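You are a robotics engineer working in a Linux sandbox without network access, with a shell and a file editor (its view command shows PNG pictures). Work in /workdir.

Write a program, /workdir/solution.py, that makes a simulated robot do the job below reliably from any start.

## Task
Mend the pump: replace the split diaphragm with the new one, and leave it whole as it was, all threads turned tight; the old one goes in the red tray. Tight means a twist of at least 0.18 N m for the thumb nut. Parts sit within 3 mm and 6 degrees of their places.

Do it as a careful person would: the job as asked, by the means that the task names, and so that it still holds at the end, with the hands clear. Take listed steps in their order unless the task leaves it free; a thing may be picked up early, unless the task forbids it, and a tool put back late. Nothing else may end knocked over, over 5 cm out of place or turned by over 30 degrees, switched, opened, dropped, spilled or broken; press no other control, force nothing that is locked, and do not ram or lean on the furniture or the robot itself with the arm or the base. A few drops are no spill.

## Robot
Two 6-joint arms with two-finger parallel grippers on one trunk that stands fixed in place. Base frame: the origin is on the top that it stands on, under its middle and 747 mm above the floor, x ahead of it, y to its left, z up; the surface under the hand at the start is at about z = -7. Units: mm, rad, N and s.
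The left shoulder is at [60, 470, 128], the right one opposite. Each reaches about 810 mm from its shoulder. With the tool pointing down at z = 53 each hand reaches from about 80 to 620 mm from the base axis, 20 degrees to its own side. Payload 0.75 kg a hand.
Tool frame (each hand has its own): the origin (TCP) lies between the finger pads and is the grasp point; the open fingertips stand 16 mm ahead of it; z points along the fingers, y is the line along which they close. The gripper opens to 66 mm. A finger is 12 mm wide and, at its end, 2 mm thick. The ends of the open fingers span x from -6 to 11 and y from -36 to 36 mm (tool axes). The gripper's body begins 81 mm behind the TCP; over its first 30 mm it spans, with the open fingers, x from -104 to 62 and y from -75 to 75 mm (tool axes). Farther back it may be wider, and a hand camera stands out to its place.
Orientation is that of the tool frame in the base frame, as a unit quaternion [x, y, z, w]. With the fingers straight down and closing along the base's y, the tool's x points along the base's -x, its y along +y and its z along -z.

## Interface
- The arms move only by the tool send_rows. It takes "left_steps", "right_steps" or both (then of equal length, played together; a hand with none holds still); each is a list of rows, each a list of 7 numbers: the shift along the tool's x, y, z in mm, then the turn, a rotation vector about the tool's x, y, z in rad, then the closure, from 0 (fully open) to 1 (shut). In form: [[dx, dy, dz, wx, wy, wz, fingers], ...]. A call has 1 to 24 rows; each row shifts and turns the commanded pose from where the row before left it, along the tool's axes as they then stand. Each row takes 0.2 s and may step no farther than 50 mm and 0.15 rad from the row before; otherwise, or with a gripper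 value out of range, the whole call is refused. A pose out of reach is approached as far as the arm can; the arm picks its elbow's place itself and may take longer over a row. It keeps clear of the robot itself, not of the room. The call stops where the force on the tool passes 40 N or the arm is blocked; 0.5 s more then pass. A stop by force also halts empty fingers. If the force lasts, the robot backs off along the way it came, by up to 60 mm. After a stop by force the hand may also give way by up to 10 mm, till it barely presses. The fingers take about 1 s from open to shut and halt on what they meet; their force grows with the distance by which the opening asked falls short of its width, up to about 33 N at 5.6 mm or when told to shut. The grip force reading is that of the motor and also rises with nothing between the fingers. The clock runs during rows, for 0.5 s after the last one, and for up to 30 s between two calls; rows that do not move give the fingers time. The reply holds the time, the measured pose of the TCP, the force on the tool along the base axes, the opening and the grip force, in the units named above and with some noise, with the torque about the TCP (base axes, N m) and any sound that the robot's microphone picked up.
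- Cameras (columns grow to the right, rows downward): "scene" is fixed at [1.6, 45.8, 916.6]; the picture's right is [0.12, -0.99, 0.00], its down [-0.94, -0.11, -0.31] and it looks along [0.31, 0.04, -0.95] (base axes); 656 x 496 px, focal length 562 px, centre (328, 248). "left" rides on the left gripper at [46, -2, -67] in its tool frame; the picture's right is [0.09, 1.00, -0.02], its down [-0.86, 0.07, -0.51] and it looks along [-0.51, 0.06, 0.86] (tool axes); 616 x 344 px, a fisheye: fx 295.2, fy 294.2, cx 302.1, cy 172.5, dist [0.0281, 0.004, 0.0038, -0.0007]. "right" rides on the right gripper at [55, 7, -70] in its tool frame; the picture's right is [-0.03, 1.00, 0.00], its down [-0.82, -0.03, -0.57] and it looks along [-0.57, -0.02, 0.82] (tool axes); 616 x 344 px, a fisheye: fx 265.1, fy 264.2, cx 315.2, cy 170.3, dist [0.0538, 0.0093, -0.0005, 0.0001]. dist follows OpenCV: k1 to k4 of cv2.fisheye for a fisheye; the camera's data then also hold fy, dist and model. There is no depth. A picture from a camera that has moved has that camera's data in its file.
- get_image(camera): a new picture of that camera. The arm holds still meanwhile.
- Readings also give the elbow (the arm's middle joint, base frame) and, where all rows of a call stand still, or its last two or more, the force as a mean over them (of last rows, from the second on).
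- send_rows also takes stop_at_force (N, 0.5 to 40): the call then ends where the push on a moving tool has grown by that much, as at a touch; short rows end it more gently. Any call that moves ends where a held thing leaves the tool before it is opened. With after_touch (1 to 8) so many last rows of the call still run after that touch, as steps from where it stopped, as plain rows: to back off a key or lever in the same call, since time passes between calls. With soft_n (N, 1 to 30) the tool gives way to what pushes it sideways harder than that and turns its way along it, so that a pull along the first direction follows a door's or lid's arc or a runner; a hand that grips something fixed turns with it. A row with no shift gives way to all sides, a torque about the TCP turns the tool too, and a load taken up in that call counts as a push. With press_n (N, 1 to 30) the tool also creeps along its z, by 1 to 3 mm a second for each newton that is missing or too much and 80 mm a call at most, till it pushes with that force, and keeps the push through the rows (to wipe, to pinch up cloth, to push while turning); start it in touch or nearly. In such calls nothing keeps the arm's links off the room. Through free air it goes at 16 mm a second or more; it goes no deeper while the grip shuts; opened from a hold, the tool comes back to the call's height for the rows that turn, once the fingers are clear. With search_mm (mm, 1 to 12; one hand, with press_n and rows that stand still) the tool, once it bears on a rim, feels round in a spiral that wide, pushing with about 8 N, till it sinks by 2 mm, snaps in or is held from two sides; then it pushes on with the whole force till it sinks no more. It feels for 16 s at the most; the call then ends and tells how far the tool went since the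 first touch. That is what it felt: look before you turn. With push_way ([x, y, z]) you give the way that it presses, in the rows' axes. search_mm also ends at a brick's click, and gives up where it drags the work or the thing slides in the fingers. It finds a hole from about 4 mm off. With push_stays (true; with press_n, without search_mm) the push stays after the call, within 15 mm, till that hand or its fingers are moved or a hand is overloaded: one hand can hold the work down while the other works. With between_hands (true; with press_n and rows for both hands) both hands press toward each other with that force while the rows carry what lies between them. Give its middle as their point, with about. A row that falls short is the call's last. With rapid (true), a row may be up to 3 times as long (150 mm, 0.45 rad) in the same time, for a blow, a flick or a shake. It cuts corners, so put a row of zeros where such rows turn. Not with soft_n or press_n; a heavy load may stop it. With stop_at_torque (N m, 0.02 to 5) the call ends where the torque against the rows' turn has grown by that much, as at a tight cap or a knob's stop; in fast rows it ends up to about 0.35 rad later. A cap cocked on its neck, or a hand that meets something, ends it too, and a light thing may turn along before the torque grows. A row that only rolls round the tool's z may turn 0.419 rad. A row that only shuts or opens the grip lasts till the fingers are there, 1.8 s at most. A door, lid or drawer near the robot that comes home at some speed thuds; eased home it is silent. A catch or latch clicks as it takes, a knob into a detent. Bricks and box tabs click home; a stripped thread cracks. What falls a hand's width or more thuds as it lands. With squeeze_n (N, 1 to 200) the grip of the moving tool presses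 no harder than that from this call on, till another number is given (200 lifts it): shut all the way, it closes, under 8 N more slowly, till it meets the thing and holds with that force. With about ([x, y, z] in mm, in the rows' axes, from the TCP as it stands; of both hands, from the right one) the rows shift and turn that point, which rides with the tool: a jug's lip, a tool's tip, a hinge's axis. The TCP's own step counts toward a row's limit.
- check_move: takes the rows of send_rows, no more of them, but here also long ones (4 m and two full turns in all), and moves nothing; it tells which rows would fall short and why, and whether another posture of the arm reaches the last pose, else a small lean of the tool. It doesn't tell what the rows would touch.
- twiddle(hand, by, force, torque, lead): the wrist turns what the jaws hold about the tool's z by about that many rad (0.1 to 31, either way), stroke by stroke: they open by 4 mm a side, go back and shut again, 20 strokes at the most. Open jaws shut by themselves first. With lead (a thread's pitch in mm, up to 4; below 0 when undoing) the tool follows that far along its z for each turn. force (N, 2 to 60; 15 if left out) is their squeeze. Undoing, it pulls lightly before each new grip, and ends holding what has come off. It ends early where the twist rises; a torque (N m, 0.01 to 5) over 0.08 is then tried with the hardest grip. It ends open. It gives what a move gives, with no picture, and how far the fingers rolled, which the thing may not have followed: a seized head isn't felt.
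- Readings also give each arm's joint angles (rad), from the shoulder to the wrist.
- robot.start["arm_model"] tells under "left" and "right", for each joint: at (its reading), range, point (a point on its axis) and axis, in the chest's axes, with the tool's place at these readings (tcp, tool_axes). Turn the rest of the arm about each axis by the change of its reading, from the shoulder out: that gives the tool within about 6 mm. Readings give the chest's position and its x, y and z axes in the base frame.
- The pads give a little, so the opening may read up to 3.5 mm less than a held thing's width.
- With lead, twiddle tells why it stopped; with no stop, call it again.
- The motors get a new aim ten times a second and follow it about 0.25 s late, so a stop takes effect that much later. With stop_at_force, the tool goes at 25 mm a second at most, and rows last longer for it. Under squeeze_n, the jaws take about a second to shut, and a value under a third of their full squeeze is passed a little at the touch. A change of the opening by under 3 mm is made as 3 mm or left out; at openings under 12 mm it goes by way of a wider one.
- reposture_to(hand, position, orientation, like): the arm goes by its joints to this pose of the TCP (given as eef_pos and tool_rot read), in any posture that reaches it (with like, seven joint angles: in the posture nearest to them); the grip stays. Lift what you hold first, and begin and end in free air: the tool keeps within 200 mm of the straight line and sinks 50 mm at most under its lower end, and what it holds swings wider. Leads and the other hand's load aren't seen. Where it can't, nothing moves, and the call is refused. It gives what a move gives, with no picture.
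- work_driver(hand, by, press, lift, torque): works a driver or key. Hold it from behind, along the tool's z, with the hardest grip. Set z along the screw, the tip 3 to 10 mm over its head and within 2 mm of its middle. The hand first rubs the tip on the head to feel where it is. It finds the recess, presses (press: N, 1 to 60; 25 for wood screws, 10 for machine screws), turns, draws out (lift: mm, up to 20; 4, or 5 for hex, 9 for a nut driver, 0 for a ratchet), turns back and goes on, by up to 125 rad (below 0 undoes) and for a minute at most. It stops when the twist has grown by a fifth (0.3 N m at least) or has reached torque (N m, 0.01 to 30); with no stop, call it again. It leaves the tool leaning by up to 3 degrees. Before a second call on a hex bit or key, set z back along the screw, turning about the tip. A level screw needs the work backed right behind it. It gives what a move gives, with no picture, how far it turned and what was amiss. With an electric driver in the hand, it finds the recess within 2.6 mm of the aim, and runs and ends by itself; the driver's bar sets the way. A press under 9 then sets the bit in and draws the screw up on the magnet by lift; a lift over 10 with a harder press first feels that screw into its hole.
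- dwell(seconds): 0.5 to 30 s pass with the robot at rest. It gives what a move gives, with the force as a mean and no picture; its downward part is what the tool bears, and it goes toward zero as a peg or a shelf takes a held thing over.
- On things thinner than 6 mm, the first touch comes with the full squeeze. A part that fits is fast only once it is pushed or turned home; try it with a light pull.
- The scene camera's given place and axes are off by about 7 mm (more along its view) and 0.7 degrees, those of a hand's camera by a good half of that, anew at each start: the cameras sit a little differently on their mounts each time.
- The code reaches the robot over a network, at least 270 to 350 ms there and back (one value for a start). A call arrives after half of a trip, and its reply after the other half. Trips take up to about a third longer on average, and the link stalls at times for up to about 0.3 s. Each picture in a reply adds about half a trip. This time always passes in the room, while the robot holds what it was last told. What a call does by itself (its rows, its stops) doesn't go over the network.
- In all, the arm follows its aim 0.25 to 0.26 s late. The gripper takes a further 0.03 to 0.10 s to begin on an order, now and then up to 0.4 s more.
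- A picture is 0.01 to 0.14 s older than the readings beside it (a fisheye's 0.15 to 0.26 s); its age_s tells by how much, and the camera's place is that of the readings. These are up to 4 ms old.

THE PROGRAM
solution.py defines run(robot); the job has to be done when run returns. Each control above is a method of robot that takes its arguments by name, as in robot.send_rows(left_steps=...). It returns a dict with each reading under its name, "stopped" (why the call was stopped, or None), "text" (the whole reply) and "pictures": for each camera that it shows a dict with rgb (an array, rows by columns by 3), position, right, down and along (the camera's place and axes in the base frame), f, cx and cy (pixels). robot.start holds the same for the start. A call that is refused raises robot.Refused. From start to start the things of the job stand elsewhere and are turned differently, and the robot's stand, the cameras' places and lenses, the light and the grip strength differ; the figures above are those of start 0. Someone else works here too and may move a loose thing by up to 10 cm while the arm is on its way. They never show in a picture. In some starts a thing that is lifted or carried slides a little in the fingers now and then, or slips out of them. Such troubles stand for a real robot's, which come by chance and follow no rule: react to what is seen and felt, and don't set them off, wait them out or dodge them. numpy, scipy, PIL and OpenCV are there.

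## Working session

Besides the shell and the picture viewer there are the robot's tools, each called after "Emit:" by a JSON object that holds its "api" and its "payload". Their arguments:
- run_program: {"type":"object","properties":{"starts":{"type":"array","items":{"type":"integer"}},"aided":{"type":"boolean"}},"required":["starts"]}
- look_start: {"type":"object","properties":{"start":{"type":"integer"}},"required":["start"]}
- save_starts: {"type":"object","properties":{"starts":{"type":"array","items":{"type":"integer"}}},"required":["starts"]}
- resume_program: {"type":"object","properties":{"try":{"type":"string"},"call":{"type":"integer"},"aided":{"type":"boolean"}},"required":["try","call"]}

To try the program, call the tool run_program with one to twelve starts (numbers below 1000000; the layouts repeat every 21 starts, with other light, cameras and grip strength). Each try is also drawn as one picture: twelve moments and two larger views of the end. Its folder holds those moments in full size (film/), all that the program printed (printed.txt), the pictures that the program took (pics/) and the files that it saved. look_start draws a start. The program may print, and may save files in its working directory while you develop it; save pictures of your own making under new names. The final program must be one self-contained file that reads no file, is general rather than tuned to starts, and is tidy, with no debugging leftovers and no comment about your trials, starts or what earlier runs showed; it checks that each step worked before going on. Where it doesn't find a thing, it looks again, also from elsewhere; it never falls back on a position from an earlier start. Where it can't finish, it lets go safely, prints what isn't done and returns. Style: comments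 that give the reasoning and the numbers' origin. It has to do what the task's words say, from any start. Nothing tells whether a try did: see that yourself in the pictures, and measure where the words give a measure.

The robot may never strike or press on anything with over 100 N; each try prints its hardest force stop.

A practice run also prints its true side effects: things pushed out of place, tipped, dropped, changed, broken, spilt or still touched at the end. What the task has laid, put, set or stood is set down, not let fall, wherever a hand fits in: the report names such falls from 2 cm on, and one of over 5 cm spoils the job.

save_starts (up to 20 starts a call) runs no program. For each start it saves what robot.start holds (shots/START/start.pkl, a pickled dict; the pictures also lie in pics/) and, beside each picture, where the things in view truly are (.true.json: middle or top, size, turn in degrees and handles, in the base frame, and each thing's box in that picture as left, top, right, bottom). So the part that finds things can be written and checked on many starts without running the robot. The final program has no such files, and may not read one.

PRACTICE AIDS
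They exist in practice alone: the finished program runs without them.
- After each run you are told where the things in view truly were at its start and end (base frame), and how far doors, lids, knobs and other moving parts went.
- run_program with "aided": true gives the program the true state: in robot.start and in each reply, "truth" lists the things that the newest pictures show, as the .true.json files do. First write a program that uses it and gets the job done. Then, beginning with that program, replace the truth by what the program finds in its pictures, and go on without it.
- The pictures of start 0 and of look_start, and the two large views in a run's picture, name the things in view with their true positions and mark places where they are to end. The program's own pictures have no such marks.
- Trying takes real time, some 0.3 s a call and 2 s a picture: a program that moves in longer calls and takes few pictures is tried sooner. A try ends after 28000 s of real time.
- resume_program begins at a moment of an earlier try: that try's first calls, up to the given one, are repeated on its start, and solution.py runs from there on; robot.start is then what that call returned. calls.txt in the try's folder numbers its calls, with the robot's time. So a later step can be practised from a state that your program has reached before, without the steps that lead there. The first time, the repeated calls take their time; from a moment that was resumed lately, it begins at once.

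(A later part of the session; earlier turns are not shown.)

```bash
cd /workdir && sed -n 1,300p src/70_job.py
```

```text
# ---------------------------------------------------------------- the job

COARSE = 3
SPOTS = GROUND[::COARSE, ::COARSE]  # where a thing might be set down
WRENCH = 1.0                       # rad that a nut is turned in one grip while the pump is held
TIGHT = 0.33                       # N m as read: the 0.18 asked, 0.05 of joint friction, and half as much again
HOVER = 2.5                        # mm over its entry at which a part is lined up
# Where a part is tried next if it does not go in; the narrowest fit forgives 0.6 mm.
PROBES = [(0, 0)] + [(r * np.cos(a), r * np.sin(a)) for r, n in ((0.9, 5), (1.7, 6)) for a in np.arange(n) * 2 * np.pi / n]
# Where the other hand's fingertips can hold the pump down meanwhile: other nut, lever, deck or coil.
HOLDS = {**{name: [(-x, 0, ROOF + 13)] for name, x in STUDS.items()},
         "keeper": [(-24, 0, 42), (4, 0, 42), (26, 0, 47.7), (-9, 22, DECK), (-9, -22, DECK), (44, 0, 48.9)],
         "old diaphragm": [(-34, 15, DECK), (-34, -15, DECK), (20, 0, DECK), (44, 0, 48.9)]}


def excess(a, b):
    return np.maximum(a - b, 0)


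class Job:
    def __init__(self, robot):
        self.robot, self.world = robot, World()
        self.hands = [Hand(robot, self.world, side) for side in ("left", "right")]
        self.world.add("stand", STAND, "table", np.eye(4), scaled=False)
        self.bare = self.found_at = None

    # ------------------------------------------------------------ finding things

    def overview(self):
        picture = Picture(self.robot.get_image(camera="scene"), "scene")
        log("picture", picture)  #DEV
        return picture

    def nearest(self, point):
        return min(self.hands, key=lambda hand: hand.radius(point))

    def spot(self, picture, name):
        """Lays a thing where the scene camera most likely shows it."""
        T = next(self.world.candidates(picture, name, (300, 100), 900), None)
        if T is None:
            self.world.lost.add(name)
        else:
            self.world.lay(name, T, 6)
        return T

    def find(self, name, **options):
        """Looks for a thing where it was, then where the scene camera suggests, then all over."""
        world = self.world

        def places():
            yield world.pose(name)
            for hand in self.hands:
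                hand.rest()
            yield from list(world.candidates(self.overview(), name, (300, 100), 900))
            yield from (at(x, y) for y in (60, 210, -90, 360, 490, -220) for x in (200, 360))

        for place in places():
            hand = self.nearest(place[:3, 3])
            if not hand.load:
                hand.open()
            for picture in hand.views(np.r_[place[:2, 3], world.table + 20], (220, 270)):
                if world.recognise(picture, name, place, **options):
                    world.lost.discard(name)
                    return
        raise Failed(f"the {name} is nowhere to be seen")

    def calibrate(self, hand):
        """Learns where a hand's camera and fingertips truly are, from its fingers and the pump."""
        world = self.world
        hand.other.rest()
        hand.open(30)
        plain = (picture for place in self.parking("cover", [hand]) for picture in hand.views(place[:3, 3], [200], 0.4))
        if not any(world.see_fingers(picture) for picture in plain):
            raise Failed(f"the {hand.side} camera does not show its fingers")
        hand.open()
        world.see_fingers(hand.look())
        seen = 0
        for picture in hand.views(carry(world.pose("pump"), [0, 0, ROOF]), (210, 170, 150, 190, 150, 170, 150, 210, 240)):
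            seen += world.recognise(picture, "pump", shift=12, enough=0.65)
            if seen == 6:
                break
        if seen < 3:
            world.lost.add("pump")
            raise Failed(f"the {hand.side} camera does not show the pump")
        hand.calibrated = True

    def survey(self):
        world, unknown = self.world, at(-900, yaw=-np.pi / 2)
        for hand in self.hands:
            hand.fold_away()
        world.add("leaflet", LEAFLET, "table", unknown, scaled=False)
        world.add("tray", TRAY, "table", unknown, scaled=False)
        for name, part in PARTS.items():
            loose = name in ("pump", "new diaphragm")
            world.add(name, part.shape, "table" if loose else "pump", unknown if loose else at(*part.seat))
        for name in STUDS:                                # a nut may sit short of tight
            world.put(name, "pump", at(STUDS[name], 0, ROOF + 1), shift=0.2, lift=1.5)
        picture = self.overview()
        self.spot(picture, "leaflet")
        first_seen = self.spot(picture, "pump")
        self.map_out(picture)
        self.find("pump", shift=15, enough=0.65)
        self.calibrate(self.fitter("pump"))
        self.found_at = world.pose("pump")
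        if first_seen is not None and np.linalg.norm((self.found_at - first_seen)[:2, 3]) < 40:
            world.scene_error += (self.found_at - first_seen)[:2, 3]
        self.map_out(picture)

    def map_out(self, picture):
        for name in ("leaflet", "tray", "new diaphragm"):
            self.spot(picture, name)
        cluttered, seen = Plan(self.world, picture).cluttered()
        self.bare = seen & ~cluttered

    def free_places(self, name, need, cost, yaws):
        """Poses for a thing with `need` mm of bare table round its middle line, the cheapest first."""
        world = self.world
        own = [name] + world.on(name) if name in world.on("table") else []
        points = np.pad(SPOTS.reshape(-1, 2), ((0, 0), (0, 1)), constant_values=world.table + 8)

        def distance(names):
            return world.distance(points, names).reshape(SPOTS.shape[:2])

        def cramped(free):
            free = free[::COARSE, ::COARSE] | (distance(own) < 15)
            return excess(need, COARSE * CELL * cv2.distanceTransform(free.astype(np.uint8), cv2.DIST_L2, 3))

        cost = (cost + 50 * excess(need, distance(set(world.on("table")) - set(own)))
                + 15 * cramped(self.bare) + 5 * cramped(~Plan(world, self.overview()).cluttered()[0])
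                + 2 * excess(90, distance(["stand", "leaflet"])))          # these are tall, and the hand is wide
        # A long thing is as badly placed as the worst point along it.
        half = int(abs(PARTS[name].holes[0]) * 0.85 / COARSE / CELL)
        costs = np.zeros((len(yaws),) + cost.shape)
        for i, yaw in enumerate(yaws):
            line = np.zeros((2 * half + 1,) * 2, np.uint8)
            line[tuple(np.round(half + np.outer([np.cos(yaw), np.sin(yaw)], range(-half, half + 1))).astype(int))] = 1
            costs[i] = cv2.dilate(cost, line)
        for _ in range(30):
            i, *cell = np.unravel_index(costs.argmin(), costs.shape)
            yield at(*SPOTS[tuple(cell)], world.table, yaws[i])
            costs[i, np.linalg.norm(SPOTS - SPOTS[tuple(cell)], axis=2) < 35] = np.inf

    def parking(self, name, hands):
        """Places near the pump but out of the way, and well within reach lest someone move the part."""
        need = PARTS[name].across / 2 + 35                # the open fingers reach out so far
        to_pump = cdist(SPOTS.reshape(-1, 2), carry(self.world.pose("pump"), np.outer([-50, 0, 50], [1, 0, 0]))[:, :2])
        to_pump = to_pump.min(1).reshape(SPOTS.shape[:2])
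        cost = to_pump + 5 * excess(need + 85, to_pump)
        for out in (hand.radius(SPOTS) for hand in hands):
            cost += 10 * excess(240, out) + 2 * excess(out, 470) + 100 * excess(out, 550)
        return self.free_places(name, need, cost, [0] if PARTS[name].is_round else ALL_ROUND[:12])

    # ------------------------------------------------------------ choosing hands and grips

    def grasps(self, name, leans=(0,)):
        """Tool poses in a part's frame. The tips' middle is 2.5 mm off the axis about which a nut turns."""
        part = PARTS[name]
        tips = at(0 if name in STUDS else -2.5, 0, -TIP)
        return np.array([frame(pointing(yaw, lean), [0, 0, part.tips * self.world.size]) @ tips
                         for yaw in (ALL_ROUND if part.is_round else (0, np.pi)) for lean in leans])

    def approach(self, hand, name):
        """Puts a hand's open fingers round a part; returns the grasp."""
        grasps = self.grasps(name, (0,) if name in STUDS else (0, 0.3, -0.3))
        rating = hand.rate(self.world.pose(name) @ grasps, hand.opening_for(name), [name] + self.world.on(name))
        if rating.max() == -np.inf:
            raise Failed(f"the {hand.side} hand can't get at the {name}")
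        hand.other.rest()
        hand.reach_for(name, grasps[rating.argmax()], hand.opening_for(name))
        return grasps[rating.argmax()]

    def pick(self, hand, name):
        hand.lift(name, hand.take_hold(name, self.approach(hand, name)))

    def fetch(self, hand, name):
        """Gets a loose part into a hand; what is out of its reach, the other hand passes over."""
        if hand.load != name:
            if hand.radius(self.world.pose(name)[:3, 3]) > 570:
                self.pick(hand.other, name)
                hand.other.set_down(self.parking(name, self.hands))
            self.pick(hand, name)

    def team(self, name):
        """The best way for one hand to pull or wrench a part while the other holds the pump down."""
        world, plans, is_nut = self.world, [], name in STUDS
        grasps = self.grasps(name, (0,) if is_nut else (0, 0.3, -0.3, 0.55, -0.55))
        poses = world.pose(name) @ grasps
        for worker in self.hands:
            q, balls, room = zip(*(worker.room_to_work(poses @ at(yaw=roll), worker.opening_for(name), [name])
                                   for roll in ((-WRENCH / 2, 0, WRENCH / 2) if is_nut else (0,))))
            works = np.flatnonzero((np.min(room, 0) > 1.5) & (abs(q[0] - q[-1])[:, 5] < np.pi))
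            holds = np.array([frame(leaning(worker.other.bearing(spot) + way, lean, roll), spot) @ at(-3, 0, -TIP)
                              for spot in carry(world.pose("pump"), np.array(HOLDS[name]) * world.size)
                              for way in np.arange(-2, 2.1, 0.4) for lean in (0.3, 0.55, 0.8)
                              for roll in ALL_ROUND[::2]])
            _, holding, space = worker.other.room_to_work(holds, 0, ())
            holds, holding = holds[space > 2], holding[space > 2]
            # Upright hands are best, and a pull is best met close by.
            apart = np.linalg.norm((holds @ at(z=TIP) - world.pose(name))[:, :2, 3], axis=1)
            liking = -20 * (1 + holds[:, 2, 2]) - 0.15 * apart
            for i in works if len(holds) else ():
                few = np.argsort(-np.minimum(gaps_between(balls[len(balls) // 2][[i]], holding)[0], 50) - liking)[:50]
                gaps = gaps_between(swept(np.hstack(balls)[[i]], poses[[i]], (35, 70), () if is_nut else (30, 60)),
                                    swept(holding[few], holds[few], (50,), ()))[0]
                merit = (np.minimum(gaps, 25) + liking[few] - 999 * (gaps < 10)
                         + 2 * min(np.min(room, 0)[i], 5) - 50 * (1 + grasps[i, 2, 2]))
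                if merit.max() > -500:
                    plans.append((merit.max(), worker, grasps[i], inv(world.pose("pump")) @ holds[few[merit.argmax()]]))
                    plans[-1] += (gaps[merit.argmax()],)  #DEV
        if not plans:
            raise Failed(f"the hands can't both get at the pump for the {name}")
        b = max(plans, key=lambda plan: plan[0]); log("team", name, b[1].side, b[0], b[4], np.arccos(-b[2][2, 2]), np.arccos(-b[3][2, 2]), carry(b[3], [3, 0, TIP]))  #DEV
        return max(plans, key=lambda plan: plan[0])[1:4]

    def hold_for(self, name, roll=0.0):
        """Holds the pump down, and puts the other hand's fingers round a part; roll as in Arm.roll."""
        worker, grasp, hold = self.team(name)
        holder, grasp = worker.other, grasp @ at(yaw=-roll)
        worker.rest()
        holder.reach_for("pump", at(z=4) @ hold, 0)
        holder.move(self.world.pose("pump") @ at(z=-1) @ hold, step=2, learn=0)
        holder.press(15)
        self.world.loosen("pump", shift=1.5, turn=0.015)
        worker.reach_for(name, grasp, worker.opening_for(name))
        return worker, grasp

    def end_hold(self, holder):
        holder.back_off(60)
        holder.rest()
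        self.world.loosen("pump", shift=1.5, turn=0.015)

    def suits(self, place):
        """Whether both hands could do all that they do together with the pump at this place."""
        world, memory = self.world, self.world.remember()
        world.lay("pump", place, 1)
        try:
            for name in ("far nut", "near nut"):
                self.team(name)
            for name, gone in (("keeper", [*STUDS, "cover"]), ("old diaphragm", ["keeper", "lever"])):
                world.things = {other: thing for other, thing in world.things.items() if other not in gone}
                self.team(name)
            return True
        except Failed:
            return False
        finally:
            world.recall(memory)

    def carry_pump(self, places):
        hand = min(self.hands, key=lambda hand: max(hand.radius(T[:3, 3]) for T in (self.world.pose("pump"), places[0])))
        log("move pump", places[0][:2, 3], np.degrees(heading(places[0])))  #DEV
        self.pick(hand, "pump")
        hand.set_down(places)

    def make_room(self):
        """Carries the pump to where both hands can get at it, unless they can where it stands."""
        if not self.suits(self.world.pose("pump")):
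            between_arms = np.linalg.norm(SPOTS - (220, 50), axis=2)
            places = self.free_places("pump", 45, between_arms, np.radians([-60, -75, -45, -20, -90]))
            place = next(filter(self.suits, places), None)
            if place is None:
                raise Failed("there is no place where both hands can get at the pump")
            self.carry_pump([place])
        for hand in self.hands:
            if not hand.calibrated:
                self.calibrate(hand)

    def put_back(self):
        """Returns the pump to where it was found, if it is off by half of what the task allows."""
        change = inv(self.found_at) @ self.world.pose("pump")
        if np.hypot(*change[:2, 3]) > 25 or abs(heading(change)) > np.radians(15):
            shifts = [(0, 0)] + [(20 * np.cos(way), 20 * np.sin(way)) for way in ALL_ROUND[::3]]
            self.carry_pump([at(*self.found_at[:2, 3] + shift, self.world.table, heading(self.found_at)) for shift in shifts])

    # ------------------------------------------------------------ the nuts

    def spin(self, hand, name, angle, **options):
        """Turns a nut stroke by stroke and ends holding it; tells how far it went before a stop."""
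        world, way, gone = self.world, int(np.sign(angle)), 0.0
        first = world.in_pump(name)[2]

        def free_roll(way):
            angles = way * np.arange(0.1, 6.4, 0.1)
            q = hand.q + angles[:, None] * hand.rolling
            free = (way * q @ hand.rolling < hand.limits[5, 1] - 0.25) & (hand.clearance(q, ["pump"] + world.on("pump")) > MARGIN)
            return angles[free.argmin()] - 0.1 * way

        while True:
            hand.open(hand.opening_for(name))
            hand.roll(free_roll(-way))
            stroke = free_roll(way)
            if abs(stroke) < 1:
                raise Failed(f"there is no room to turn the {name}")
            height = np.clip(first + way * gone / (2 * np.pi) * PITCH, ROOF, ROOF + THREAD)
            world.put(name, "pump", at(STUDS[name], 0, height + 1), shift=0.3, lift=1.5)
            hand.watch(name)
            world.put(name, "pump", at(STUDS[name], 0, height))
            grasp = at(yaw=heading(inv(hand.grip(name)))) @ self.grasps(name)[0]
            hand.settle(world.pose(name) @ grasp, side=1.0, tries=4)
            grip, before = hand.take_hold(name, grasp), hand.q[5]
```

```bash
cd /workdir && sed -n 300,580p src/70_job.py
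```

```text
            grip, before = hand.take_hold(name, grasp), hand.q[5]
            stopped = hand.roll(stroke, **options)["stopped"]
            world.loosen(name, shift=0.3, lift=1.5)
            gone += abs(hand.q[5] - before)
            log("spin", gone, stopped)  #DEV
            if stopped or gone > abs(angle):
                return gone, grip

    def slacken(self, name):
        """A tight nut would take the light pump round with it, so that is held."""
        worker, _ = self.hold_for(name, -WRENCH / 2)
        worker.pinch(name)
        worker.roll(WRENCH, speed=0.1)
        worker.open(worker.opening_for(name))
        worker.back_off()
        self.end_hold(worker.other)

    def unscrew(self, name):
        if name in self.world.on("pump"):
            hand = self.fitter(name)
            self.approach(hand, name)
            # A turn more than the thread is long; past its end the nut just spins.
            _, grip = self.spin(hand, name, 2 * np.pi * (THREAD / PITCH + 1))
            hand.lift(name, grip)
            hand.set_down(self.parking(name, [hand]))

    def tighten(self, name):
        """Pulls a seated nut tight. The fingers slip at 0.25 to 0.42 N m, so the thread can't strip."""
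        worker, grasp = self.hold_for(name, WRENCH / 2)
        most = 0.0
        for _ in range(3):
            worker.pinch(name)
            gone = 0.0
            while gone < WRENCH - 0.05 and most < TIGHT:
                worker.roll(-0.1, speed=0.05)
                gone, most = gone + 0.1, max(most, worker.twist)
            worker.open(worker.opening_for(name))
            if most >= TIGHT:
                break
            worker.roll(gone)
            worker.watch(name)
            worker.settle(self.world.pose(name) @ grasp, side=1.0)
        worker.back_off()
        self.end_hold(worker.other)
        log("tight", most)  #DEV
        if most < 0.25:
            raise Failed(f"the {name} does not come tight")

    # ------------------------------------------------------------ taking off and putting on

    def fitter(self, name):
        return self.nearest(carry(self.world.pose("pump"), PARTS[name].seat))

    def take_off(self, name):
        if name in self.world.on("pump"):
            if name in HOLDS:
                hand, grasp = self.hold_for(name)
                hand.lift(name, hand.take_hold(name, grasp))
                self.end_hold(hand.other)
            else:
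                hand = self.fitter(name)
                self.pick(hand, name)
            if name != "old diaphragm":
                hand.set_down(self.parking(name, {hand, self.fitter(name)}))

    def look_inside(self):
        """Only with the cover off does it show which end of the pump is which."""
        self.find("pump", enough=1.0)

    def throw_out(self, name="old diaphragm"):
        world = self.world
        hand = self.nearest(world.pose("tray")[:3, 3])
        if hand.other.load:
            hand.other.set_down(self.parking(name, self.hands))
        self.fetch(hand, name)
        self.find("tray")
        hand.set_down([world.pose("tray") @ at(x, y, 4) for x in (0, -18, 18) for y in (0, -10, 10)])
        hand.rest()

    def line_up(self, hand, name, yaw, offset):
        """Brings the load to hover just over its pins, by what the camera shows of both."""
        world, part = self.world, PARTS[name]
        entry = at(*np.r_[part.seat[:2], part.entry] * world.size + [*offset, 0], yaw)
        for tries in (2, 3, 3, 3):
            q = hand.joints_for(world.pose("pump") @ entry @ inv(hand.grip(name)))
            q = q - HOVER * hand.downward(q)
            holes = carry(hand.grip(name), np.outer(part.holes, [world.size, 0, 0]))
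            if tries > 2 and hand.is_at(q, holes, 0.6):
                return
            hand.home_in(q, holes, 0.5, tries)
            picture = hand.look()
            hand.check_load(picture)
            if name != "cover":                           # that hides the pump
                world.recognise(picture, "pump", enough=0.4)

    def insert(self, hand, name):
        """Gets the load started on its pins."""
        world, part = self.world, PARTS[name]
        seat = world.pose("pump") @ at(*np.array(part.seat) * world.size)
        yaws = ALL_ROUND if part.is_round else np.zeros(1)
        poses = turned(seat, yaws) @ inv(hand.grip(name))
        rating = hand.rate(poses, hand.opening_for(name), ())
        if name in STUDS:                                 # start where the wrist has most of a turn left
            rating = np.where(rating > -np.inf, -abs(hand.solve(poses)[0] @ hand.rolling - 2.5), rating)
        else:                                             # the camera sees most looking along the pump
            rating += 2 * np.cos(yaws)
        if rating.max() == -np.inf:
            raise Failed(f"the {hand.side} hand can't bring the {name} to its place")
        yaw = yaws[rating.argmax()]

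        def over(height):
            return world.pose("pump") @ at(*np.r_[part.seat[:2], height] * world.size, yaw) @ inv(hand.grip(name))

        if name == "cover":
            self.find("pump", enough=0.4)
        hand.go(hand.within_reach(over(STUD_TOP + MARGIN)))
        if name == "cover":
            hand.check_load(hand.look())
        else:
            hand.watch("pump")
        hand.move(over(part.entry + 8), step=8)
        for offset in PROBES:
            self.line_up(hand, name, yaw, offset)
            log("probe", offset, world.in_pump(name))  #DEV
            hand.sink(world.size * (world.in_pump(name)[2] - part.entry) + 5)
            if name in STUDS and world.in_pump(name)[2] > part.entry - 2.5:
                hand.press(3)                             # turning under a light push, it finds the stud
                hand.roll(-3.0, speed=0.24)
                hand.press(0)
            log("sunk", world.in_pump(name) - [0, 0, part.entry])  #DEV
            if name in ("new diaphragm", "keeper") or world.in_pump(name)[2] < part.entry - 2.5:
                return over
            hand.sink(-8)
            hand.move(over(part.entry + 8))
            world.loosen("pump", shift=0.4, turn=0.003)
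        raise Failed(f"the {name} does not go over its pins")

    def seat(self, hand, name, **doubt):
        self.world.put(name, "pump", at(*PARTS[name].seat), **doubt)
        self.world.loosen("pump", shift=1.5, turn=0.015)
        hand.press(0)
        hand.open(hand.opening_for(name))
        hand.back_off(60)

    def bring(self, name):
        """Fetches a part and starts it on its pins."""
        hand = self.fitter(name)
        hand.other.rest()
        if name == "cover" or name in STUDS:              # these hide their studs, so look beforehand
            hand.open()
            for x in STUDS.values() if name == "cover" else [STUDS[name]]:
                for picture in hand.views(carry(self.world.pose("pump"), [0.7 * x, 0, ROOF]), (140, 140), slant=0.3):
                    if self.world.recognise(picture, "pump") and name in STUDS:
                        self.world.see(picture, "pump")
        self.fetch(hand, name)
        return hand, self.insert(hand, name)

    def slide_on(self, name):
        hand, over = self.bring(name)
        hand.move(over(PARTS[name].seat[2] + 1), step=3, learn=0)
        hand.touch_down(6)
        log("down", self.world.in_pump(name))  #DEV
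        if self.world.in_pump(name)[2] > PARTS[name].seat[2] + 2.5:
            raise Failed(f"the {name} does not go all the way down")
        self.seat(hand, name, shift=0.5, turn=0.008)

    def snap_on(self, name):
        world = self.world

        def pushed_home(hand, forces):
            for force in forces:
                if "snap" not in hand.heard:
                    hand.press(force)
            return "snap" in hand.heard

        hand = self.fitter(name)
        hand.heard = ""
        if name not in world.on("pump"):
            hand, _ = self.bring(name)
            world.put(name, "pump", at(*PARTS[name].seat))
            pushed_home(hand, (5, 10, 15))
            self.seat(hand, name, shift=0.1)
        if "snap" not in hand.heard:
            # The pads slide before a tight one snaps, so the tips push on its top, astride any stem.
            top, width = (13.5, 0) if name == "keeper" else (10.4, 13)
            grasps = at(z=top + 10 - PARTS[name].tips) @ self.grasps(name)
            hand.reach_for(name, grasps[hand.rate(world.pose(name) @ grasps, width, [name]).argmax()], width)
            hand.touch_down(12)
            snapped = pushed_home(hand, (10, 18, 24, 29))
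            proud = (carry(hand.pose, [0, 0, TIP]) - world.pose(name)[:3, 3])[2] - top * world.size
            hand.back_off(60)
            world.loosen("pump", shift=1.5, turn=0.015)
            if not snapped and proud > 1.5:
                raise Failed(f"the {name} does not snap home")

    def screw_on(self, name):
        world = self.world
        if name in world.on("pump"):
            hand = self.fitter(name)
            self.approach(hand, name)
        else:
            hand, _ = self.bring(name)
            world.put(name, "pump", at(STUDS[name], 0, ROOF + THREAD))
            world.loosen("pump", shift=1.5, turn=0.015)
        most = 2 * np.pi * (THREAD / PITCH + 3)
        gone, _ = self.spin(hand, name, -most, speed=0.24, stop_at_torque=0.08)
        hand.open(hand.opening_for(name))
        hand.back_off()
        if gone > most:
            raise Failed(f"the {name} does not run down its thread")

    # ------------------------------------------------------------ the whole

    def steps(self):
        return [("find the things", self.survey),
                ("get both hands to the pump", self.make_room),
                *((f"slacken the {name}", partial(self.slacken, name)) for name in STUDS),
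                *((f"take the {name} off", partial(self.unscrew, name)) for name in STUDS),
                ("take the cover off", partial(self.take_off, "cover")),
                ("look into the pump", self.look_inside),
                *((f"take the {name} out", partial(self.take_off, name)) for name in ("keeper", "lever", "old diaphragm")),
                ("put the old diaphragm in the tray", self.throw_out),
                ("fit the new diaphragm", partial(self.snap_on, "new diaphragm")),
                ("fit the lever", partial(self.slide_on, "lever")),
                ("fit the keeper", partial(self.snap_on, "keeper")),
                ("fit the cover", partial(self.slide_on, "cover")),
                *((f"run the {name} down", partial(self.screw_on, name)) for name in STUDS),
                *((f"tighten the {name}", partial(self.tighten, name)) for name in STUDS),
                ("put the pump back", self.put_back)]

    def free_hands(self):
        """After a mishap: lets go of what is fast, sets down what is loose, and draws back."""
        for hand in sorted(self.hands, key=lambda hand: hand.pressing):
            if hand.load:
                hand.draw_clear()
            elif not hand.is_resting:
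                if hand.closure == 1 and hand.width > 2:
                    hand.open(hand.width + PLAY)
                hand.back_off(60)
        for hand in sorted(self.hands, key=lambda hand: bool(hand.load)):
            if hand.load:
                hand.set_down(self.parking(hand.load, [hand]))

    def attempt(self, step):
        """Does a step, starting it afresh after each mishap. Returns what stopped it, if anything."""
        trouble = None
        for _ in range(5):
            try:
                if trouble:
                    self.free_hands()
                for name in sorted(self.world.lost & set(PARTS)):
                    self.find(name)
                step()
                return None
            except (Failed, self.robot.Refused) as error:
                trouble = error
                log("FAILED", error)  #DEV
        return trouble

    def work(self, steps):
        for i, (title, step) in enumerate(steps):
            log("step", self, title)  #DEV
            trouble = self.attempt(step)
            if trouble:
                print(f"Could not {title}: {trouble}.")
                print("Not done:", "; ".join(title for title, _ in steps[i:]))
                self.attempt(self.free_hands)
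                break
        else:
            print("The pump is mended, both nuts are tight, and the old diaphragm is in the tray.")
        for hand in self.hands:
            self.attempt(hand.rest)


def run(robot):
    job = Job(robot)
    job.work(job.steps())
```

```bash
cd /workdir && cat dev/dry.py dev/dryall.sh dev/hooks.py dev/build.py dev/s.sh dev/lib2.py
```

```text
# kinematic dry run: perfect arm, perfect vision
from lib2 import *
import lib2
class R:
    class Refused(Exception): pass
def setup(k,shift=None):
    d=sorted(glob.glob(f'/workdir/runs/03[12]_start{k}'))[-1]; L=load(d+'/log.pkl'); r=R(); r.start=L[0][2]
    for x in (r.start,L[-1][2]):
        for p in x['pictures'].values(): p['rgb']=cv2.imdecode(p['rgb'],1)
    job=Job(r); job.overview=lambda:Picture(L[-1][2],'scene')
    T={t['name']:t for x in L for t in x[2].get('truth') or [] if 'centre' in t}
    if 'pump cover' in T: job.world.x[job.world.where['size']]=T['pump cover']['size'][0]/160
    return job
STAT={'rows':0,'pics':0}
def setq(a,q): a.q=a.aim=np.array(q); a.read=a.chain(a.q)[0]
def play(a,path,learn=0): STAT['rows']+=len(path)+6; setq(a,path[-1])
def look(a):
    STAT['pics']+=1
def opn(a,width=WIDEST):
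    a.closure=1-width/WIDEST; a.width=width
def pinch(a,name): a.closure=1; a.width=PARTS[name].across*a.world.size
def roll(a,angle,speed=0,**o):
    setq(a,a.q+angle*a.rolling); a.twist=.4; STAT['n']=STAT.get('n',0)+abs(angle)*bool(o); st=STAT['n']>30
    assert abs(a.q[5])<a.limits[5,1],'roll limit'
    if st: STAT['n']=0
    return {'stopped':st}
def press(a,f): a.pressing=f>0; a.heard+='snap'*(f>17)
for n,f in dict(play=play,look=look,open=opn,pinch=pinch,roll=roll,press=press,touch_down=lambda a,m:True).items(): setattr(Hand,n,f)
World.see=lambda *a:1.0; World.see_fingers=lambda *a:True; World.recognise=lambda *a,**k:True
def go(k,seed=0):
    job=setup(k); t=time.time(); out=[]; STAT.update(rows=0,pics=0)
    def lg(kind,*a):
        if kind=='team' and i>1: out.append(f"{a[0][:1]}:{a[1][0]}{a[3]:.0f}")
        if kind=='move pump': out.append(f'MOVE{a[0].round()}{a[1]:.0f}')
    lib2.log=lg
    for i,(title,step) in enumerate(job.steps()):
        try: step()
        except Failed as e:
            import traceback; out.append(f"FAIL {title}: {e} "+'<'.join(f.name for f in traceback.extract_tb(e.__traceback__)[:0:-1])); break
        if i==0:
            if seed:
                g=np.random.default_rng(seed*100+k); w=job.world; P=w.pose('pump')
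                while 1:
                    a=g.uniform(0,6.3); w.lay('pump',at(*g.uniform(40,100)*np.array([np.cos(a),np.sin(a)]))@P@at(yaw=g.uniform(-.5,.5)),1)
                    if w.distance(carry(w.pose('pump'),[[x,0,10] for x in range(-60,61,20)]),['tray','leaflet','stand','new diaphragm']).min()>45: break
            P=job.world.pose('pump'); out.append(f"{P[:2,3].round()} {np.degrees(heading(P)):.0f}")
    print(k,*out,STAT['rows']//5,STAT['pics'],'%.0fs'%(time.time()-t),flush=True); return job
if __name__=='__main__':
    for k in eval(sys.argv[1]): go(k,int(sys.argv[2]) if len(sys.argv)>2 else 0)
cd /workdir/dev; export OMP_NUM_THREADS=1 OPENBLAS_NUM_THREADS=1; (timeout 570 python3 dry.py "list($1)[::2]" $2 > /tmp/d0 2>&1 & timeout 570 python3 dry.py "list($1)[1::2]" $2 > /tmp/d1 2>&1; wait); cat /tmp/d0 /tmp/d1
# ======== development harness
import pickle, os, sys, time, itertools, json
np.set_printoptions(precision=1, suppress=True, linewidth=220)
MAXFAIL=4; STOP=None; RESUME=None
class Logger:
    def __init__(s,robot,n=0):
        s._r=robot; s.Refused=robot.Refused; s.start=robot.start; s._f=open('log.pkl','wb'); s.n=n; s._put('start',{},robot.start); s.truth=robot.start.get('truth'); s.fails=0; s.clock=0
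        global LOG,OUT; LOG=s; OUT=open('out.txt','w',buffering=1); os.makedirs('ov',exist_ok=True); s.pic=None
    def _put(s,n,kw,r):
        r=dict(r,n=s.n); r['pictures']={c:dict(p,rgb=None) for c,p in r.get('pictures',{}).items()}
        pickle.dump((n,kw,r),s._f); s._f.flush()
    def note(s,**kw): pickle.dump(('note',kw,{'pictures':{},'n':s.n}),s._f); s._f.flush()
    def __getattr__(s,n):
        if n.startswith('_'): raise AttributeError(n)
        def f(**kw):
            flush_pic()
            r=getattr(s._r,n)(**kw); s.n+=1; s._put(n,kw,r); s.truth=r.get('truth') or s.truth; s.clock=r.get('clock',s.clock); return r
        return f
def say(*a): print(LOG.n,*a,file=OUT)
def extra(r):
    return [l for l in r['text'].split('\n') if not l.startswith(('clock','left_','right_','chest','left joints allow','right joints allow'))]
def world_state(w):
    return dict(x=w.x.copy(),doubt=w.doubt.copy(),where=dict(w.where),lost=set(w.lost),scene_error=w.scene_error.copy(),things={k:(next((n for n,v in globals().items() if v is t.shape),t.shape.solids),t.scaled,t.parent,t.anchor) for k,t in w.things.items()},
      arms={k:{a:b for a,b in vars(v).items() if a not in('robot','world')} for k,v in w.arms.items()})
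def world_from(d,robot=None):
    w=World(); w.x,w.doubt,w.where,w.lost,w.scene_error=d['x'].copy(),d['doubt'].copy(),dict(d['where']),set(d['lost']),d['scene_error'].copy()
    for k,(sh,sc,pa,an) in d['things'].items(): w.things[k]=Thing(globals()[sh] if isinstance(sh,str) else Shape(sh),sc,pa,an)
    for k,v in d['arms'].items():
        a=w.arms[k]=Hand.__new__(Hand); vars(a).update(v); a.robot,a.world=robot,w
    return w
def overlay(p,k=2):
    im=cv2.resize((255*(p.rgb[...,::-1]/255)**0.75).astype(np.uint8),None,fx=k,fy=k,interpolation=cv2.INTER_CUBIC)
    for ed in p.fits:
        for a,s,kn in zip(ed['uv'],ed['sup'],ed['known']): cv2.circle(im,tuple(np.round((a+.5)*k-.5).astype(int)),1,((0,255,0) if kn else (255,255,0)) if s>0.3 else (0,0,255) if kn else (255,0,255),-1)
    return im
def flush_pic():
    p=LOG.pic
    if p is not None:
        cv2.imwrite(f'ov/{p.n:04d}.jpg',overlay(p),[1,88]); LOG.pic=None; LOG.note(after=world_state(WORLD))
KEY={'pump':'air pump','cover':'pump cover','near':'thumb nut','far':'thumb nut','new':'new diaphragm','old':'split diaphragm','tray':'red tray','keeper':'arm keeper','lever':'magnet arm'}
def truth_err(name):
    c=[t for t in (LOG.truth or []) if t['name']==KEY.get(name.split()[0]) and 'centre' in t]
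    if not c: return ''
    T=WORLD.pose(name); so=WORLD.things[name].shape.solids; s=WORLD.scale(name)
    m=carry(T,s*np.array([-6 if name=='pump' else ((so[:,1]-so[:,3]).min()+(so[:,1]+so[:,3]).max())/2,0,(so[:,6].max()+(0 if name=='pump' else so[:,5].min()))/2]))
    t=min(c,key=lambda t:np.linalg.norm(m-t['centre'])); return f"| err {m-t['centre']} tilt {t['tilt']} yaw {t['yaw']}"
class Halt(BaseException): pass
def log(kind,*a):
    if kind=='picture': a[0].fits=[]; a[0].n=LOG.n; LOG.pic=a[0]; LOG.note(before=world_state(WORLD))
    elif kind=='see':
        p,name,share=a; t=''
        if name in WORLD.things:
            T=WORLD.pose(name); par=WORLD.things[name].parent; rel=inv(WORLD.pose(par))@T
            t=f"at {T[:3,3]} yaw {np.degrees(heading(T)):.1f} tilt {np.degrees(np.arccos(min(1,T[2,2]))):.1f} in {par} {rel[:3,3]/(WORLD.size if par=='pump' else 1) if par!='table' else ''} s {WORLD.size:.3f} {truth_err(name)}"
        say(f"   see {name} {share:.2f} |u| {np.linalg.norm(p.fits[-1]['u']) if p.fits else 0:.1f}",t)
    elif kind=='call':
        arm,kw,r=a; f=sys._getframe(2); st=[]
        while f and f.f_code.co_name!='attempt': st.append(f.f_code.co_name); f=f.f_back
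        say(f"{r['clock']}s {arm.side[0]}",'<'.join([x for x in st if x not in('send','play')][:2]),len(kw[arm.side+'_steps']),arm.pose[:3,3],'F',arm.force,'Mz',arm.twist,'w',arm.width,r['stopped'] or '',extra(r) or '')
    elif kind=='move':
        arm,q=a; say('      miss',(arm.chain(arm.q)[0]-arm.chain(q)[0])[:3,3],'dq',1000*(arm.q-q),'bias',1000*arm.bias,'q',np.round(arm.q,2).tolist())
    elif kind=='step':
        job,title=a; i=[t for t,_ in job.steps()].index(title); flush_pic()
        pickle.dump((LOG.n,i,world_state(WORLD),{k:v for k,v in vars(job).items() if k not in('robot','world','hands')}),open(f'ck_{i}.pkl','wb'))
        say('## STEP',i,title,'t',LOG.clock,'cpu %.0f'%time.process_time()); print('step',i,'call',LOG.n,'t',LOG.clock) if 0 else 0
        if STOP==i: raise Halt
    else:
        say('#',kind,*[round(float(x),2) if isinstance(x,(float,np.floating)) else x for x in a])
        if kind=='FAILED':
            print(LOG.n,*a); LOG.fails+=1
            if LOG.fails>=MAXFAIL: raise Halt
def run(robot):
    global WORLD
    if RESUME:
        n,i,d,v=pickle.load(open('/workdir/runs/'+RESUME,'rb')); robot=Logger(robot,n); job=Job.__new__(Job); vars(job).update(v)
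        job.robot,job.world=robot,world_from(d,robot); job.hands=list(job.world.arms.values())
    else: job,i=Job(Logger(robot)),0
    WORLD=job.world
    try: job.work(job.steps()[i:])
    except Halt: print('halted')
    finally: flush_pic(); say('## END t',LOG.clock,'cpu %.0f'%time.process_time())
import sys,glob,re
src=''.join(open(f).read() for f in sorted(glob.glob('/workdir/src/*.py')))
if len(sys.argv)>1:
    src+='\n'+open('/workdir/dev/hooks.py').read()+''.join(open(f).read() if f.endswith('.py') else f+'\n' for f in sys.argv[1:])
else:
    src=''.join(l for l in src.splitlines(True) if '#DEV' not in l).rstrip()+'\n'
compile(src,'solution.py','exec')
open('/workdir/solution.py','w').write(src)
#!/bin/bash
# summary of a run
for d in /workdir/runs/$1*; do echo "== $d"; grep -E "## |FAILED|# (team|tight|sunk|down)|heard" $d/out.txt | sed -E 's/ F \[.*(\[.heard)/ \1/' | cut -c1-150; done
import sys,glob; sys.path.insert(0,'/workdir/dev')
from mont import mont
for f in sorted(glob.glob('/workdir/src/*.py'))+['/workdir/dev/hooks.py']: exec(compile(open(f).read(),f,'exec'))
np.set_printoptions(precision=2,suppress=True,linewidth=200)
SHOW=set()
def log(k,*a):
    if k in SHOW: print('  #',k,*[round(float(x),2) if isinstance(x,(float,np.floating)) else x for x in a if not isinstance(x,Picture)])
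def load(f):
    out=[]; f=open(f,'rb')
    while True:
        try: out.append(pickle.load(f))
        except Exception: return out
def views(run,lo=0,hi=1e9,which='after'):
    d=glob.glob(f'/workdir/runs/{run}*')[0] if not os.path.exists(f'/workdir/runs/{run}') else f'/workdir/runs/{run}'; out={}; p=None
    for n,kw,r in load(d+'/log.pkl'):
        if n=='get_image':
            c=kw['camera']; p=None
            if lo<=r['n']<=hi:
                r['pictures'][c]['rgb']=cv2.imread(f"{d}/pics/{r['n']:03d}_{c}.png")[...,::-1]
                p=out[r['n']]=Picture(r,c); p.truth=r.get('truth'); p.n=r['n']; p.fits=[]
        elif n=='note' and p is not None:
            for k in ('before','after'):
                if k in kw: setattr(p,k,kw[k])
    for p in out.values():
        p.w=world_from(getattr(p,which,p.before))
        if p.name!='scene': p.q=p.w.arms[p.name].q; p.width=p.w.arms[p.name].width
    return out
def draw(p,w=None,names=None):
    w=w or p.w; p.fits=[]; N=list(w.things); sc=[w.in_view(p,n) for n in N]
    for n in names or [n for n in N if n not in('stand','leaflet')]:
        try: e=visible_edges(p,sc,N.index(n),w.hidden_by_arms(p)); p.fits.append(dict(e,sup=np.ones(len(e['uv']))))
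        except Exception: pass
    return overlay(p)
```

```bash
cd /workdir && python3 dev/build.py "MAXFAIL=1" && echo ok
```

```text
ok
```

Emit:
{"api": "run_program", "payload": {"starts": [0,1], "aided": true}}

```text
start 0: the program ran to its end; ended at 822 s after 381 calls; force stops 0; side effects: none; picture: runs/035_start0/film.png
truly, at the start (base frame, mm): air pump middle [225.0, 37.0, 27.0], turned -74.0 degrees; pump cover middle [226.0, 32.0, 27.0], turned -74.0 degrees; new diaphragm middle [301.0, 301.0, 4.0], turned 143.0 degrees; thumb nut middle [208.0, 93.0, 57.0], turned -32.0 degrees; thumb nut middle [244.0, -30.0, 58.0], turned -79.0 degrees; scrap top [379.0, -33.0, -3.0], turned 60.0 degrees; red tray middle [379.0, -33.0, 3.0], turned 60.0 degrees; air pump leaflet middle [590.0, 83.0, 126.0], turned -101.0 degrees; spares board middle [410.0, 329.0, -3.0], turned -56.0 degrees; teal t-shirt middle [294.0, -407.0, 28.0], its own corners (two of the hem, then the upper outer ends) [[305.0, -472.0, -6.0], [270.0, -411.0, -6.0], [329.0, -307.0, -6.0], [338.0, -393.0, -6.0]], the middle of its top edge [319.0, -397.0, 70.0], 17% lying open
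truly, at the end (base frame, mm): air pump middle [227.0, 37.0, 27.0], turned -70.0 degrees; magnet arm middle [40.0, 156.0, 0.0], turned -75.0 degrees; pump cover middle [149.0, 228.0, 16.0], turned 0.0 degrees; new diaphragm middle [301.0, 301.0, 4.0], turned 143.0 degrees; arm keeper middle [86.0, 97.0, 0.0], turned 135.0 degrees; thumb nut middle [100.0, 150.0, -1.0], turned -142.0 degrees; thumb nut middle [108.0, -2.0, -1.0], turned -37.0 degrees; split diaphragm middle [430.0, 518.0, 2.0], turned -57.0 degrees; scrap top [379.0, -33.0, -3.0], turned 60.0 degrees; teal t-shirt middle [294.0, -407.0, 28.0], its own corners (two of the hem, then the upper outer ends) [[305.0, -472.0, -6.0], [270.0, -411.0, -6.0], [329.0, -307.0, -6.0], [338.0, -393.0, -6.0]], the middle of its top edge [319.0, -397.0, 69.0], 17% lying open; orange towel middle [535.0, 546.0, 9.0], its own corners [[445.0, 586.0, -6.0], [478.0, 469.0, -6.0], [514.0, 427.0, -4.0], [638.0, 600.0, -6.0]], 25% lying open; spares board middle [410.0, 329.0, -3.0], turned -56.0 degrees; red tray middle [379.0, -33.0, 3.0], turned 60.0 degrees
381 the new diaphragm is not where it was
halted

start 1: the program ran to its end; ended at 57 s after 26 calls; force stops 0; side effects: none; picture: runs/035_start1/film.png
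truly, at the start (base frame, mm): air pump middle [193.0, 204.0, 32.0], turned -52.0 degrees; pump cover middle [197.0, 199.0, 33.0], turned -52.0 degrees; new diaphragm middle [204.0, 479.0, 8.0], turned 135.0 degrees; thumb nut middle [156.0, 252.0, 63.0], turned 58.0 degrees; thumb nut middle [238.0, 146.0, 65.0], turned 143.0 degrees; scrap top [213.0, -28.0, 1.0], turned 173.0 degrees; red tray middle [213.0, -28.0, 7.0], turned 173.0 degrees; air pump leaflet middle [472.0, 240.0, 130.0], turned -103.0 degrees; spares board middle [309.0, 401.0, 1.0], turned -122.0 degrees; teal t-shirt middle [290.0, -323.0, 32.0], its own corners (two of the hem, then the upper outer ends) [[311.0, -385.0, -2.0], [267.0, -331.0, -2.0], [307.0, -219.0, -2.0], [331.0, -301.0, -2.0]], the middle of its top edge [313.0, -309.0, 74.0], 17% lying open
truly, at the end (base frame, mm): air pump middle [193.0, 204.0, 32.0], turned -52.0 degrees; pump cover middle [197.0, 199.0, 33.0], turned -52.0 degrees; new diaphragm middle [204.0, 479.0, 8.0], turned 135.0 degrees; thumb nut middle [156.0, 252.0, 63.0], turned 58.0 degrees; thumb nut middle [238.0, 146.0, 65.0], turned 143.0 degrees; scrap top [213.0, -28.0, 1.0], turned 173.0 degrees; air pump leaflet middle [472.0, 240.0, 130.0], turned -103.0 degrees; red tray middle [213.0, -28.0, 7.0], turned 173.0 degrees; spares board middle [309.0, 401.0, 1.0], turned -122.0 degrees; teal t-shirt middle [290.0, -323.0, 32.0], its own corners (two of the hem, then the upper outer ends) [[311.0, -385.0, -2.0], [267.0, -331.0, -2.0], [307.0, -219.0, -2.0], [331.0, -301.0, -2.0]], the middle of its top edge [313.0, -309.0, 74.0], 17% lying open; temple leaflet middle [243.0, -878.0, 130.0], turned -93.0 degrees; sponge filter leaflet middle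 [447.0, -890.0, 130.0], turned -93.0 degrees
26 the left hand can't get at the pump
halted
```

```bash
cd /workdir && bash dev/s.sh 035; cat runs/035_start1/out.txt | cut -c1-200 | tail -40
```

```text
== /workdir/runs/035_start0
0 ## STEP 0 find the things t 0 cpu 0
26 ## STEP 1 get both hands to the pump t 53.4 cpu 9
26 # team far nut right 14.66 25.85 0.0 0.3 [-63.6   0.   69.2]
26 # team near nut left 13.89 24.24 0.0 0.3 [63.6  0.  69.2]
26 # team keeper left 20.23 29.6 0.3 0.55 [24.3  0.  44.6]
26 # team old diaphragm left 14.13 25.45 0.55 0.8 [41.2  0.  45.7]
46 ## STEP 2 slacken the near nut t 103.3 cpu 18
46 # team near nut left 14.4 24.08 0.0 0.3 [63.5  0.  69.1]
71 ## STEP 3 slacken the far nut t 157.1 cpu 19
71 # team far nut right 14.68 25.76 0.0 0.3 [-63.5   0.   69.2]
100 ## STEP 4 take the near nut off t 225.6 cpu 20
169 ## STEP 5 take the far nut off t 369.4 cpu 23
239 ## STEP 6 take the cover off t 513.0 cpu 25
264 ## STEP 7 look into the pump t 562.9 cpu 26
267 ## STEP 8 take the keeper out t 567.5 cpu 28
267 # team keeper left 20.19 30.87 0.3 0.55 [24.4  0.  44.7]
288 623.3s l move<lift 7 [212.1  78.6  66.7] ['heard: pop']
304 ## STEP 9 take the lever out t 656.4 cpu 34
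325 ## STEP 10 take the old diaphragm out t 691.1 cpu 35
325 # team old diaphragm left 16.28 34.16 0.55 0.55 [41.2 -0.  45.8]
351 750.5s l move<lift 7 [221.9  48.3  46.8] ['heard: pop']
356 ## STEP 11 put the old diaphragm in the tray t 762.8 cpu 41
377 ## STEP 12 fit the new diaphragm t 812.5 cpu 45
381 # FAILED the new diaphragm is not where it was
381 ## END t 821.4 cpu 45
== /workdir/runs/035_start1
0 ## STEP 0 find the things t 0 cpu 0
25 ## STEP 1 get both hands to the pump t 52.8 cpu 9
26 # team far nut right 13.86 28.18 0.0 0.3 [-66.6   0.   72.4]
26 # team near nut left 14.4 26.11 0.0 0.3 [66.6 -0.  72.4]
26 # team keeper left 20.7 23.4 0.3 0.55 [ 3.9 -0.  41.1]
26 # team old diaphragm left 18.7 31.47 0.3 0.8 [43.1 -0.  47.9]
26 # FAILED the left hand can't get at the pump
26 ## END t 52.8 cpu 16
14       miss [-0.7  0.4 -0.8] dq [ 5.2 -1.2  3.7 -5.2 -1.3 12.7] bias [ 2.5  3.1 -3.4 11.1 -4.7 -9.4] q [1.08, -0.31, 2.06, -0.02, 1.32, 0.0]
15    see near nut 1.00 |u| 1.3 at [161.1 253.5  58.3] yaw -53.6 tilt 0.0 in pump [-67.7  -0.1  63.2] s 0.998 | err [5.1 1.5 1.8] tilt 0 yaw 58.0
15    see far nut 0.68 |u| 0.2 at [241.5 144.7  57.8] yaw -53.5 tilt 0.0 in pump [68.  -0.  62.8] s 1.000 | err [ 3.5 -1.3 -0.6] tilt 0 yaw 143.0
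15    see cover 1.00 |u| 1.7 at [200.5 199.1   8.2] yaw -52.8 tilt 0.0 in pump [ 0.  0. 12.] s 1.000 | err [ 3.5  0.1 -0.1] tilt 0 yaw -52.0
16 37.5s l go<views 14 [199.2 208.7 148.9] F [-1.3  2.3  0.5] Mz -0.02 w 65.9  
16       miss [ 1.2 -0.8  2.1] dq [-1.9 -1.5 -5.7 -0.5  1.8 -1.4] bias [ 3.7  4.  -0.  11.4 -5.8 -8.5] q [1.04, -0.2, 2.08, 0.06, 1.22, 1.48]
17    see near nut 0.71 |u| 0.4 at [159.8 253.3  58.9] yaw -53.1 tilt 0.0 in pump [-67.8  -0.1  62.4] s 1.000 | err [3.8 1.3 2.4] tilt 0 yaw 58.0
17    see far nut 0.54 |u| 1.2 at [241.3 145.1  59.4] yaw -52.9 tilt 0.0 in pump [67.9  0.  62.6] s 0.997 | err [ 3.3 -0.9  1. ] tilt 0 yaw 143.0
17    see cover 0.81 |u| 2.1 at [199.4 198.8   9.3] yaw -52.3 tilt 0.0 in pump [ 0.  0. 12.] s 0.994 | err [ 2.4 -0.2  0.8] tilt 0 yaw -52.0
18 41.4s l go<views 13 [190.2 195.3 126.8] F [ 0.   2.4 -0.9] Mz -0.04 w 65.9  
18       miss [ 0.4 -0.3 -0.5] dq [-2.1  4.2 -3.1  1.9  2.1 -9.3] bias [ 4.9  1.4  1.8 10.3 -7.1 -2.9] q [1.2, -0.09, 2.04, -0.14, 1.23, 2.88]
19    see near nut 0.63 |u| 0.4 at [158.  252.2  58.7] yaw -52.4 tilt 0.0 in pump [-67.8  -0.   61.8] s 0.994 | err [2.  0.2 2.2] tilt 0 yaw 58.0
19    see far nut 0.71 |u| 2.5 at [239.5 145.8  58.7] yaw -53.2 tilt 0.0 in pump [67.8 -0.  62.7] s 0.986 | err [ 1.5 -0.2  0.1] tilt 0 yaw 143.0
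19    see cover 0.88 |u| 1.2 at [198.8 199.4   9.2] yaw -53.6 tilt 0.0 in pump [ 0.  0. 12.] s 0.983 | err [1.8 0.4 0.5] tilt 0 yaw -52.0
20 45.6s l go<views 14 [225.3 243.6 156.2] F [ 7.  -4.2  2.2] Mz -0.08 w 65.9  
20       miss [ 1.2 -0.9  1.6] dq [ 3.6 -2.2 -4.8 -4.6 -3.3  6. ] bias [ 2.8  2.8  4.7 13.  -5.1 -6.5] q [0.59, -0.35, 2.28, 0.55, 1.13, 2.81]
21    see near nut 0.65 |u| 1.8 at [159.2 252.5  57.7] yaw -53.0 tilt 0.0 in pump [-67.8  -0.1  61.3] s 0.983 | err [3.2 0.5 1.1] tilt 0 yaw 58.0
21    see far nut 0.60 |u| 0.9 at [239.3 146.7  58. ] yaw -52.8 tilt 0.0 in pump [67.8 -0.  62.6] s 0.980 | err [ 1.3  0.7 -0.6] tilt 0 yaw 143.0
21    see cover 0.75 |u| 1.2 at [199.2 199.6   8.3] yaw -52.6 tilt 0.0 in pump [ 0.  0. 12.] s 0.979 | err [ 2.2  0.6 -0.5] tilt 0 yaw -52.0
22 49.3s l go<views 12 [178.9 235.5 116.2] F [ 3.  -5.2  2.2] Mz 0.03 w 65.9  
22       miss [0.3 2.3 0.7] dq [ -8.6  -6.9  -0.6  10.2  12.3 -14.1] bias [  8.    6.9   5.1   6.9 -12.4   2. ] q [1.13, -0.57, 2.57, -0.06, 0.61, 2.8]
23    see near nut 0.66 |u| 0.6 at [158.8 252.5  56.8] yaw -52.7 tilt 0.0 in pump [-67.8  -0.1  61.3] s 0.979 | err [2.8 0.5 0.2] tilt 0 yaw 58.0
23    see far nut 0.36 |u| 0.5 at [239.4 146.8  58. ] yaw -52.7 tilt 0.0 in pump [67.8 -0.  62.6] s 0.979 | err [ 1.4  0.8 -0.6] tilt 0 yaw 143.0
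23    see cover 0.99 |u| 0.8 at [199.3 199.6   8.4] yaw -52.5 tilt 0.0 in pump [ 0.  0. 12.] s 0.980 | err [ 2.3  0.6 -0.4] tilt 0 yaw -52.0
24 52.8s l go<views 11 [243.7 177.8 134.1] F [-5.3  6.4 -2. ] Mz 0.07 w 65.9  
24       miss [ 0.  -0.8 -1.1] dq [ 3.8  1.   0.4 -4.4 -5.4  9.8] bias [ 5.7  6.3  4.8  9.6 -9.2 -3.9] q [0.86, 0.3, 1.58, 0.25, 1.74, 2.49]
25    see near nut 0.58 |u| 1.3 at [158.8 252.1  57.1] yaw -52.5 tilt 0.0 in pump [-67.9  -0.1  61.3] s 0.980 | err [2.8 0.1 0.5] tilt 0 yaw 58.0
25    see far nut 0.67 |u| 1.1 at [239.8 146.7  58.6] yaw -52.4 tilt 0.0 in pump [67.8 -0.  62.7] s 0.979 | err [ 1.8  0.7 -0. ] tilt 0 yaw 143.0
25    see cover 0.98 |u| 2.3 at [199.6 199.3   8.8] yaw -52.3 tilt 0.0 in pump [ 0.  0. 12.] s 0.979 | err [ 2.6  0.3 -0. ] tilt 0 yaw -52.0
25 # search 0.31 [218. 526.] -138.0
25 # search 0.71 [216. -30.] -6.0
25 # search 0.6 [402.  82.] -90.0
25 ## STEP 1 get both hands to the pump t 52.8 cpu 9
26 # team far nut right 13.86 28.18 0.0 0.3 [-66.6   0.   72.4]
26 # team near nut left 14.4 26.11 0.0 0.3 [66.6 -0.  72.4]
26 # team keeper left 20.7 23.4 0.3 0.55 [ 3.9 -0.  41.1]
26 # team old diaphragm left 18.7 31.47 0.3 0.8 [43.1 -0.  47.9]
26 # move pump [230.  78.] -20.0
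26 # FAILED the left hand can't get at the pump
26 ## END t 52.8 cpu 16
```

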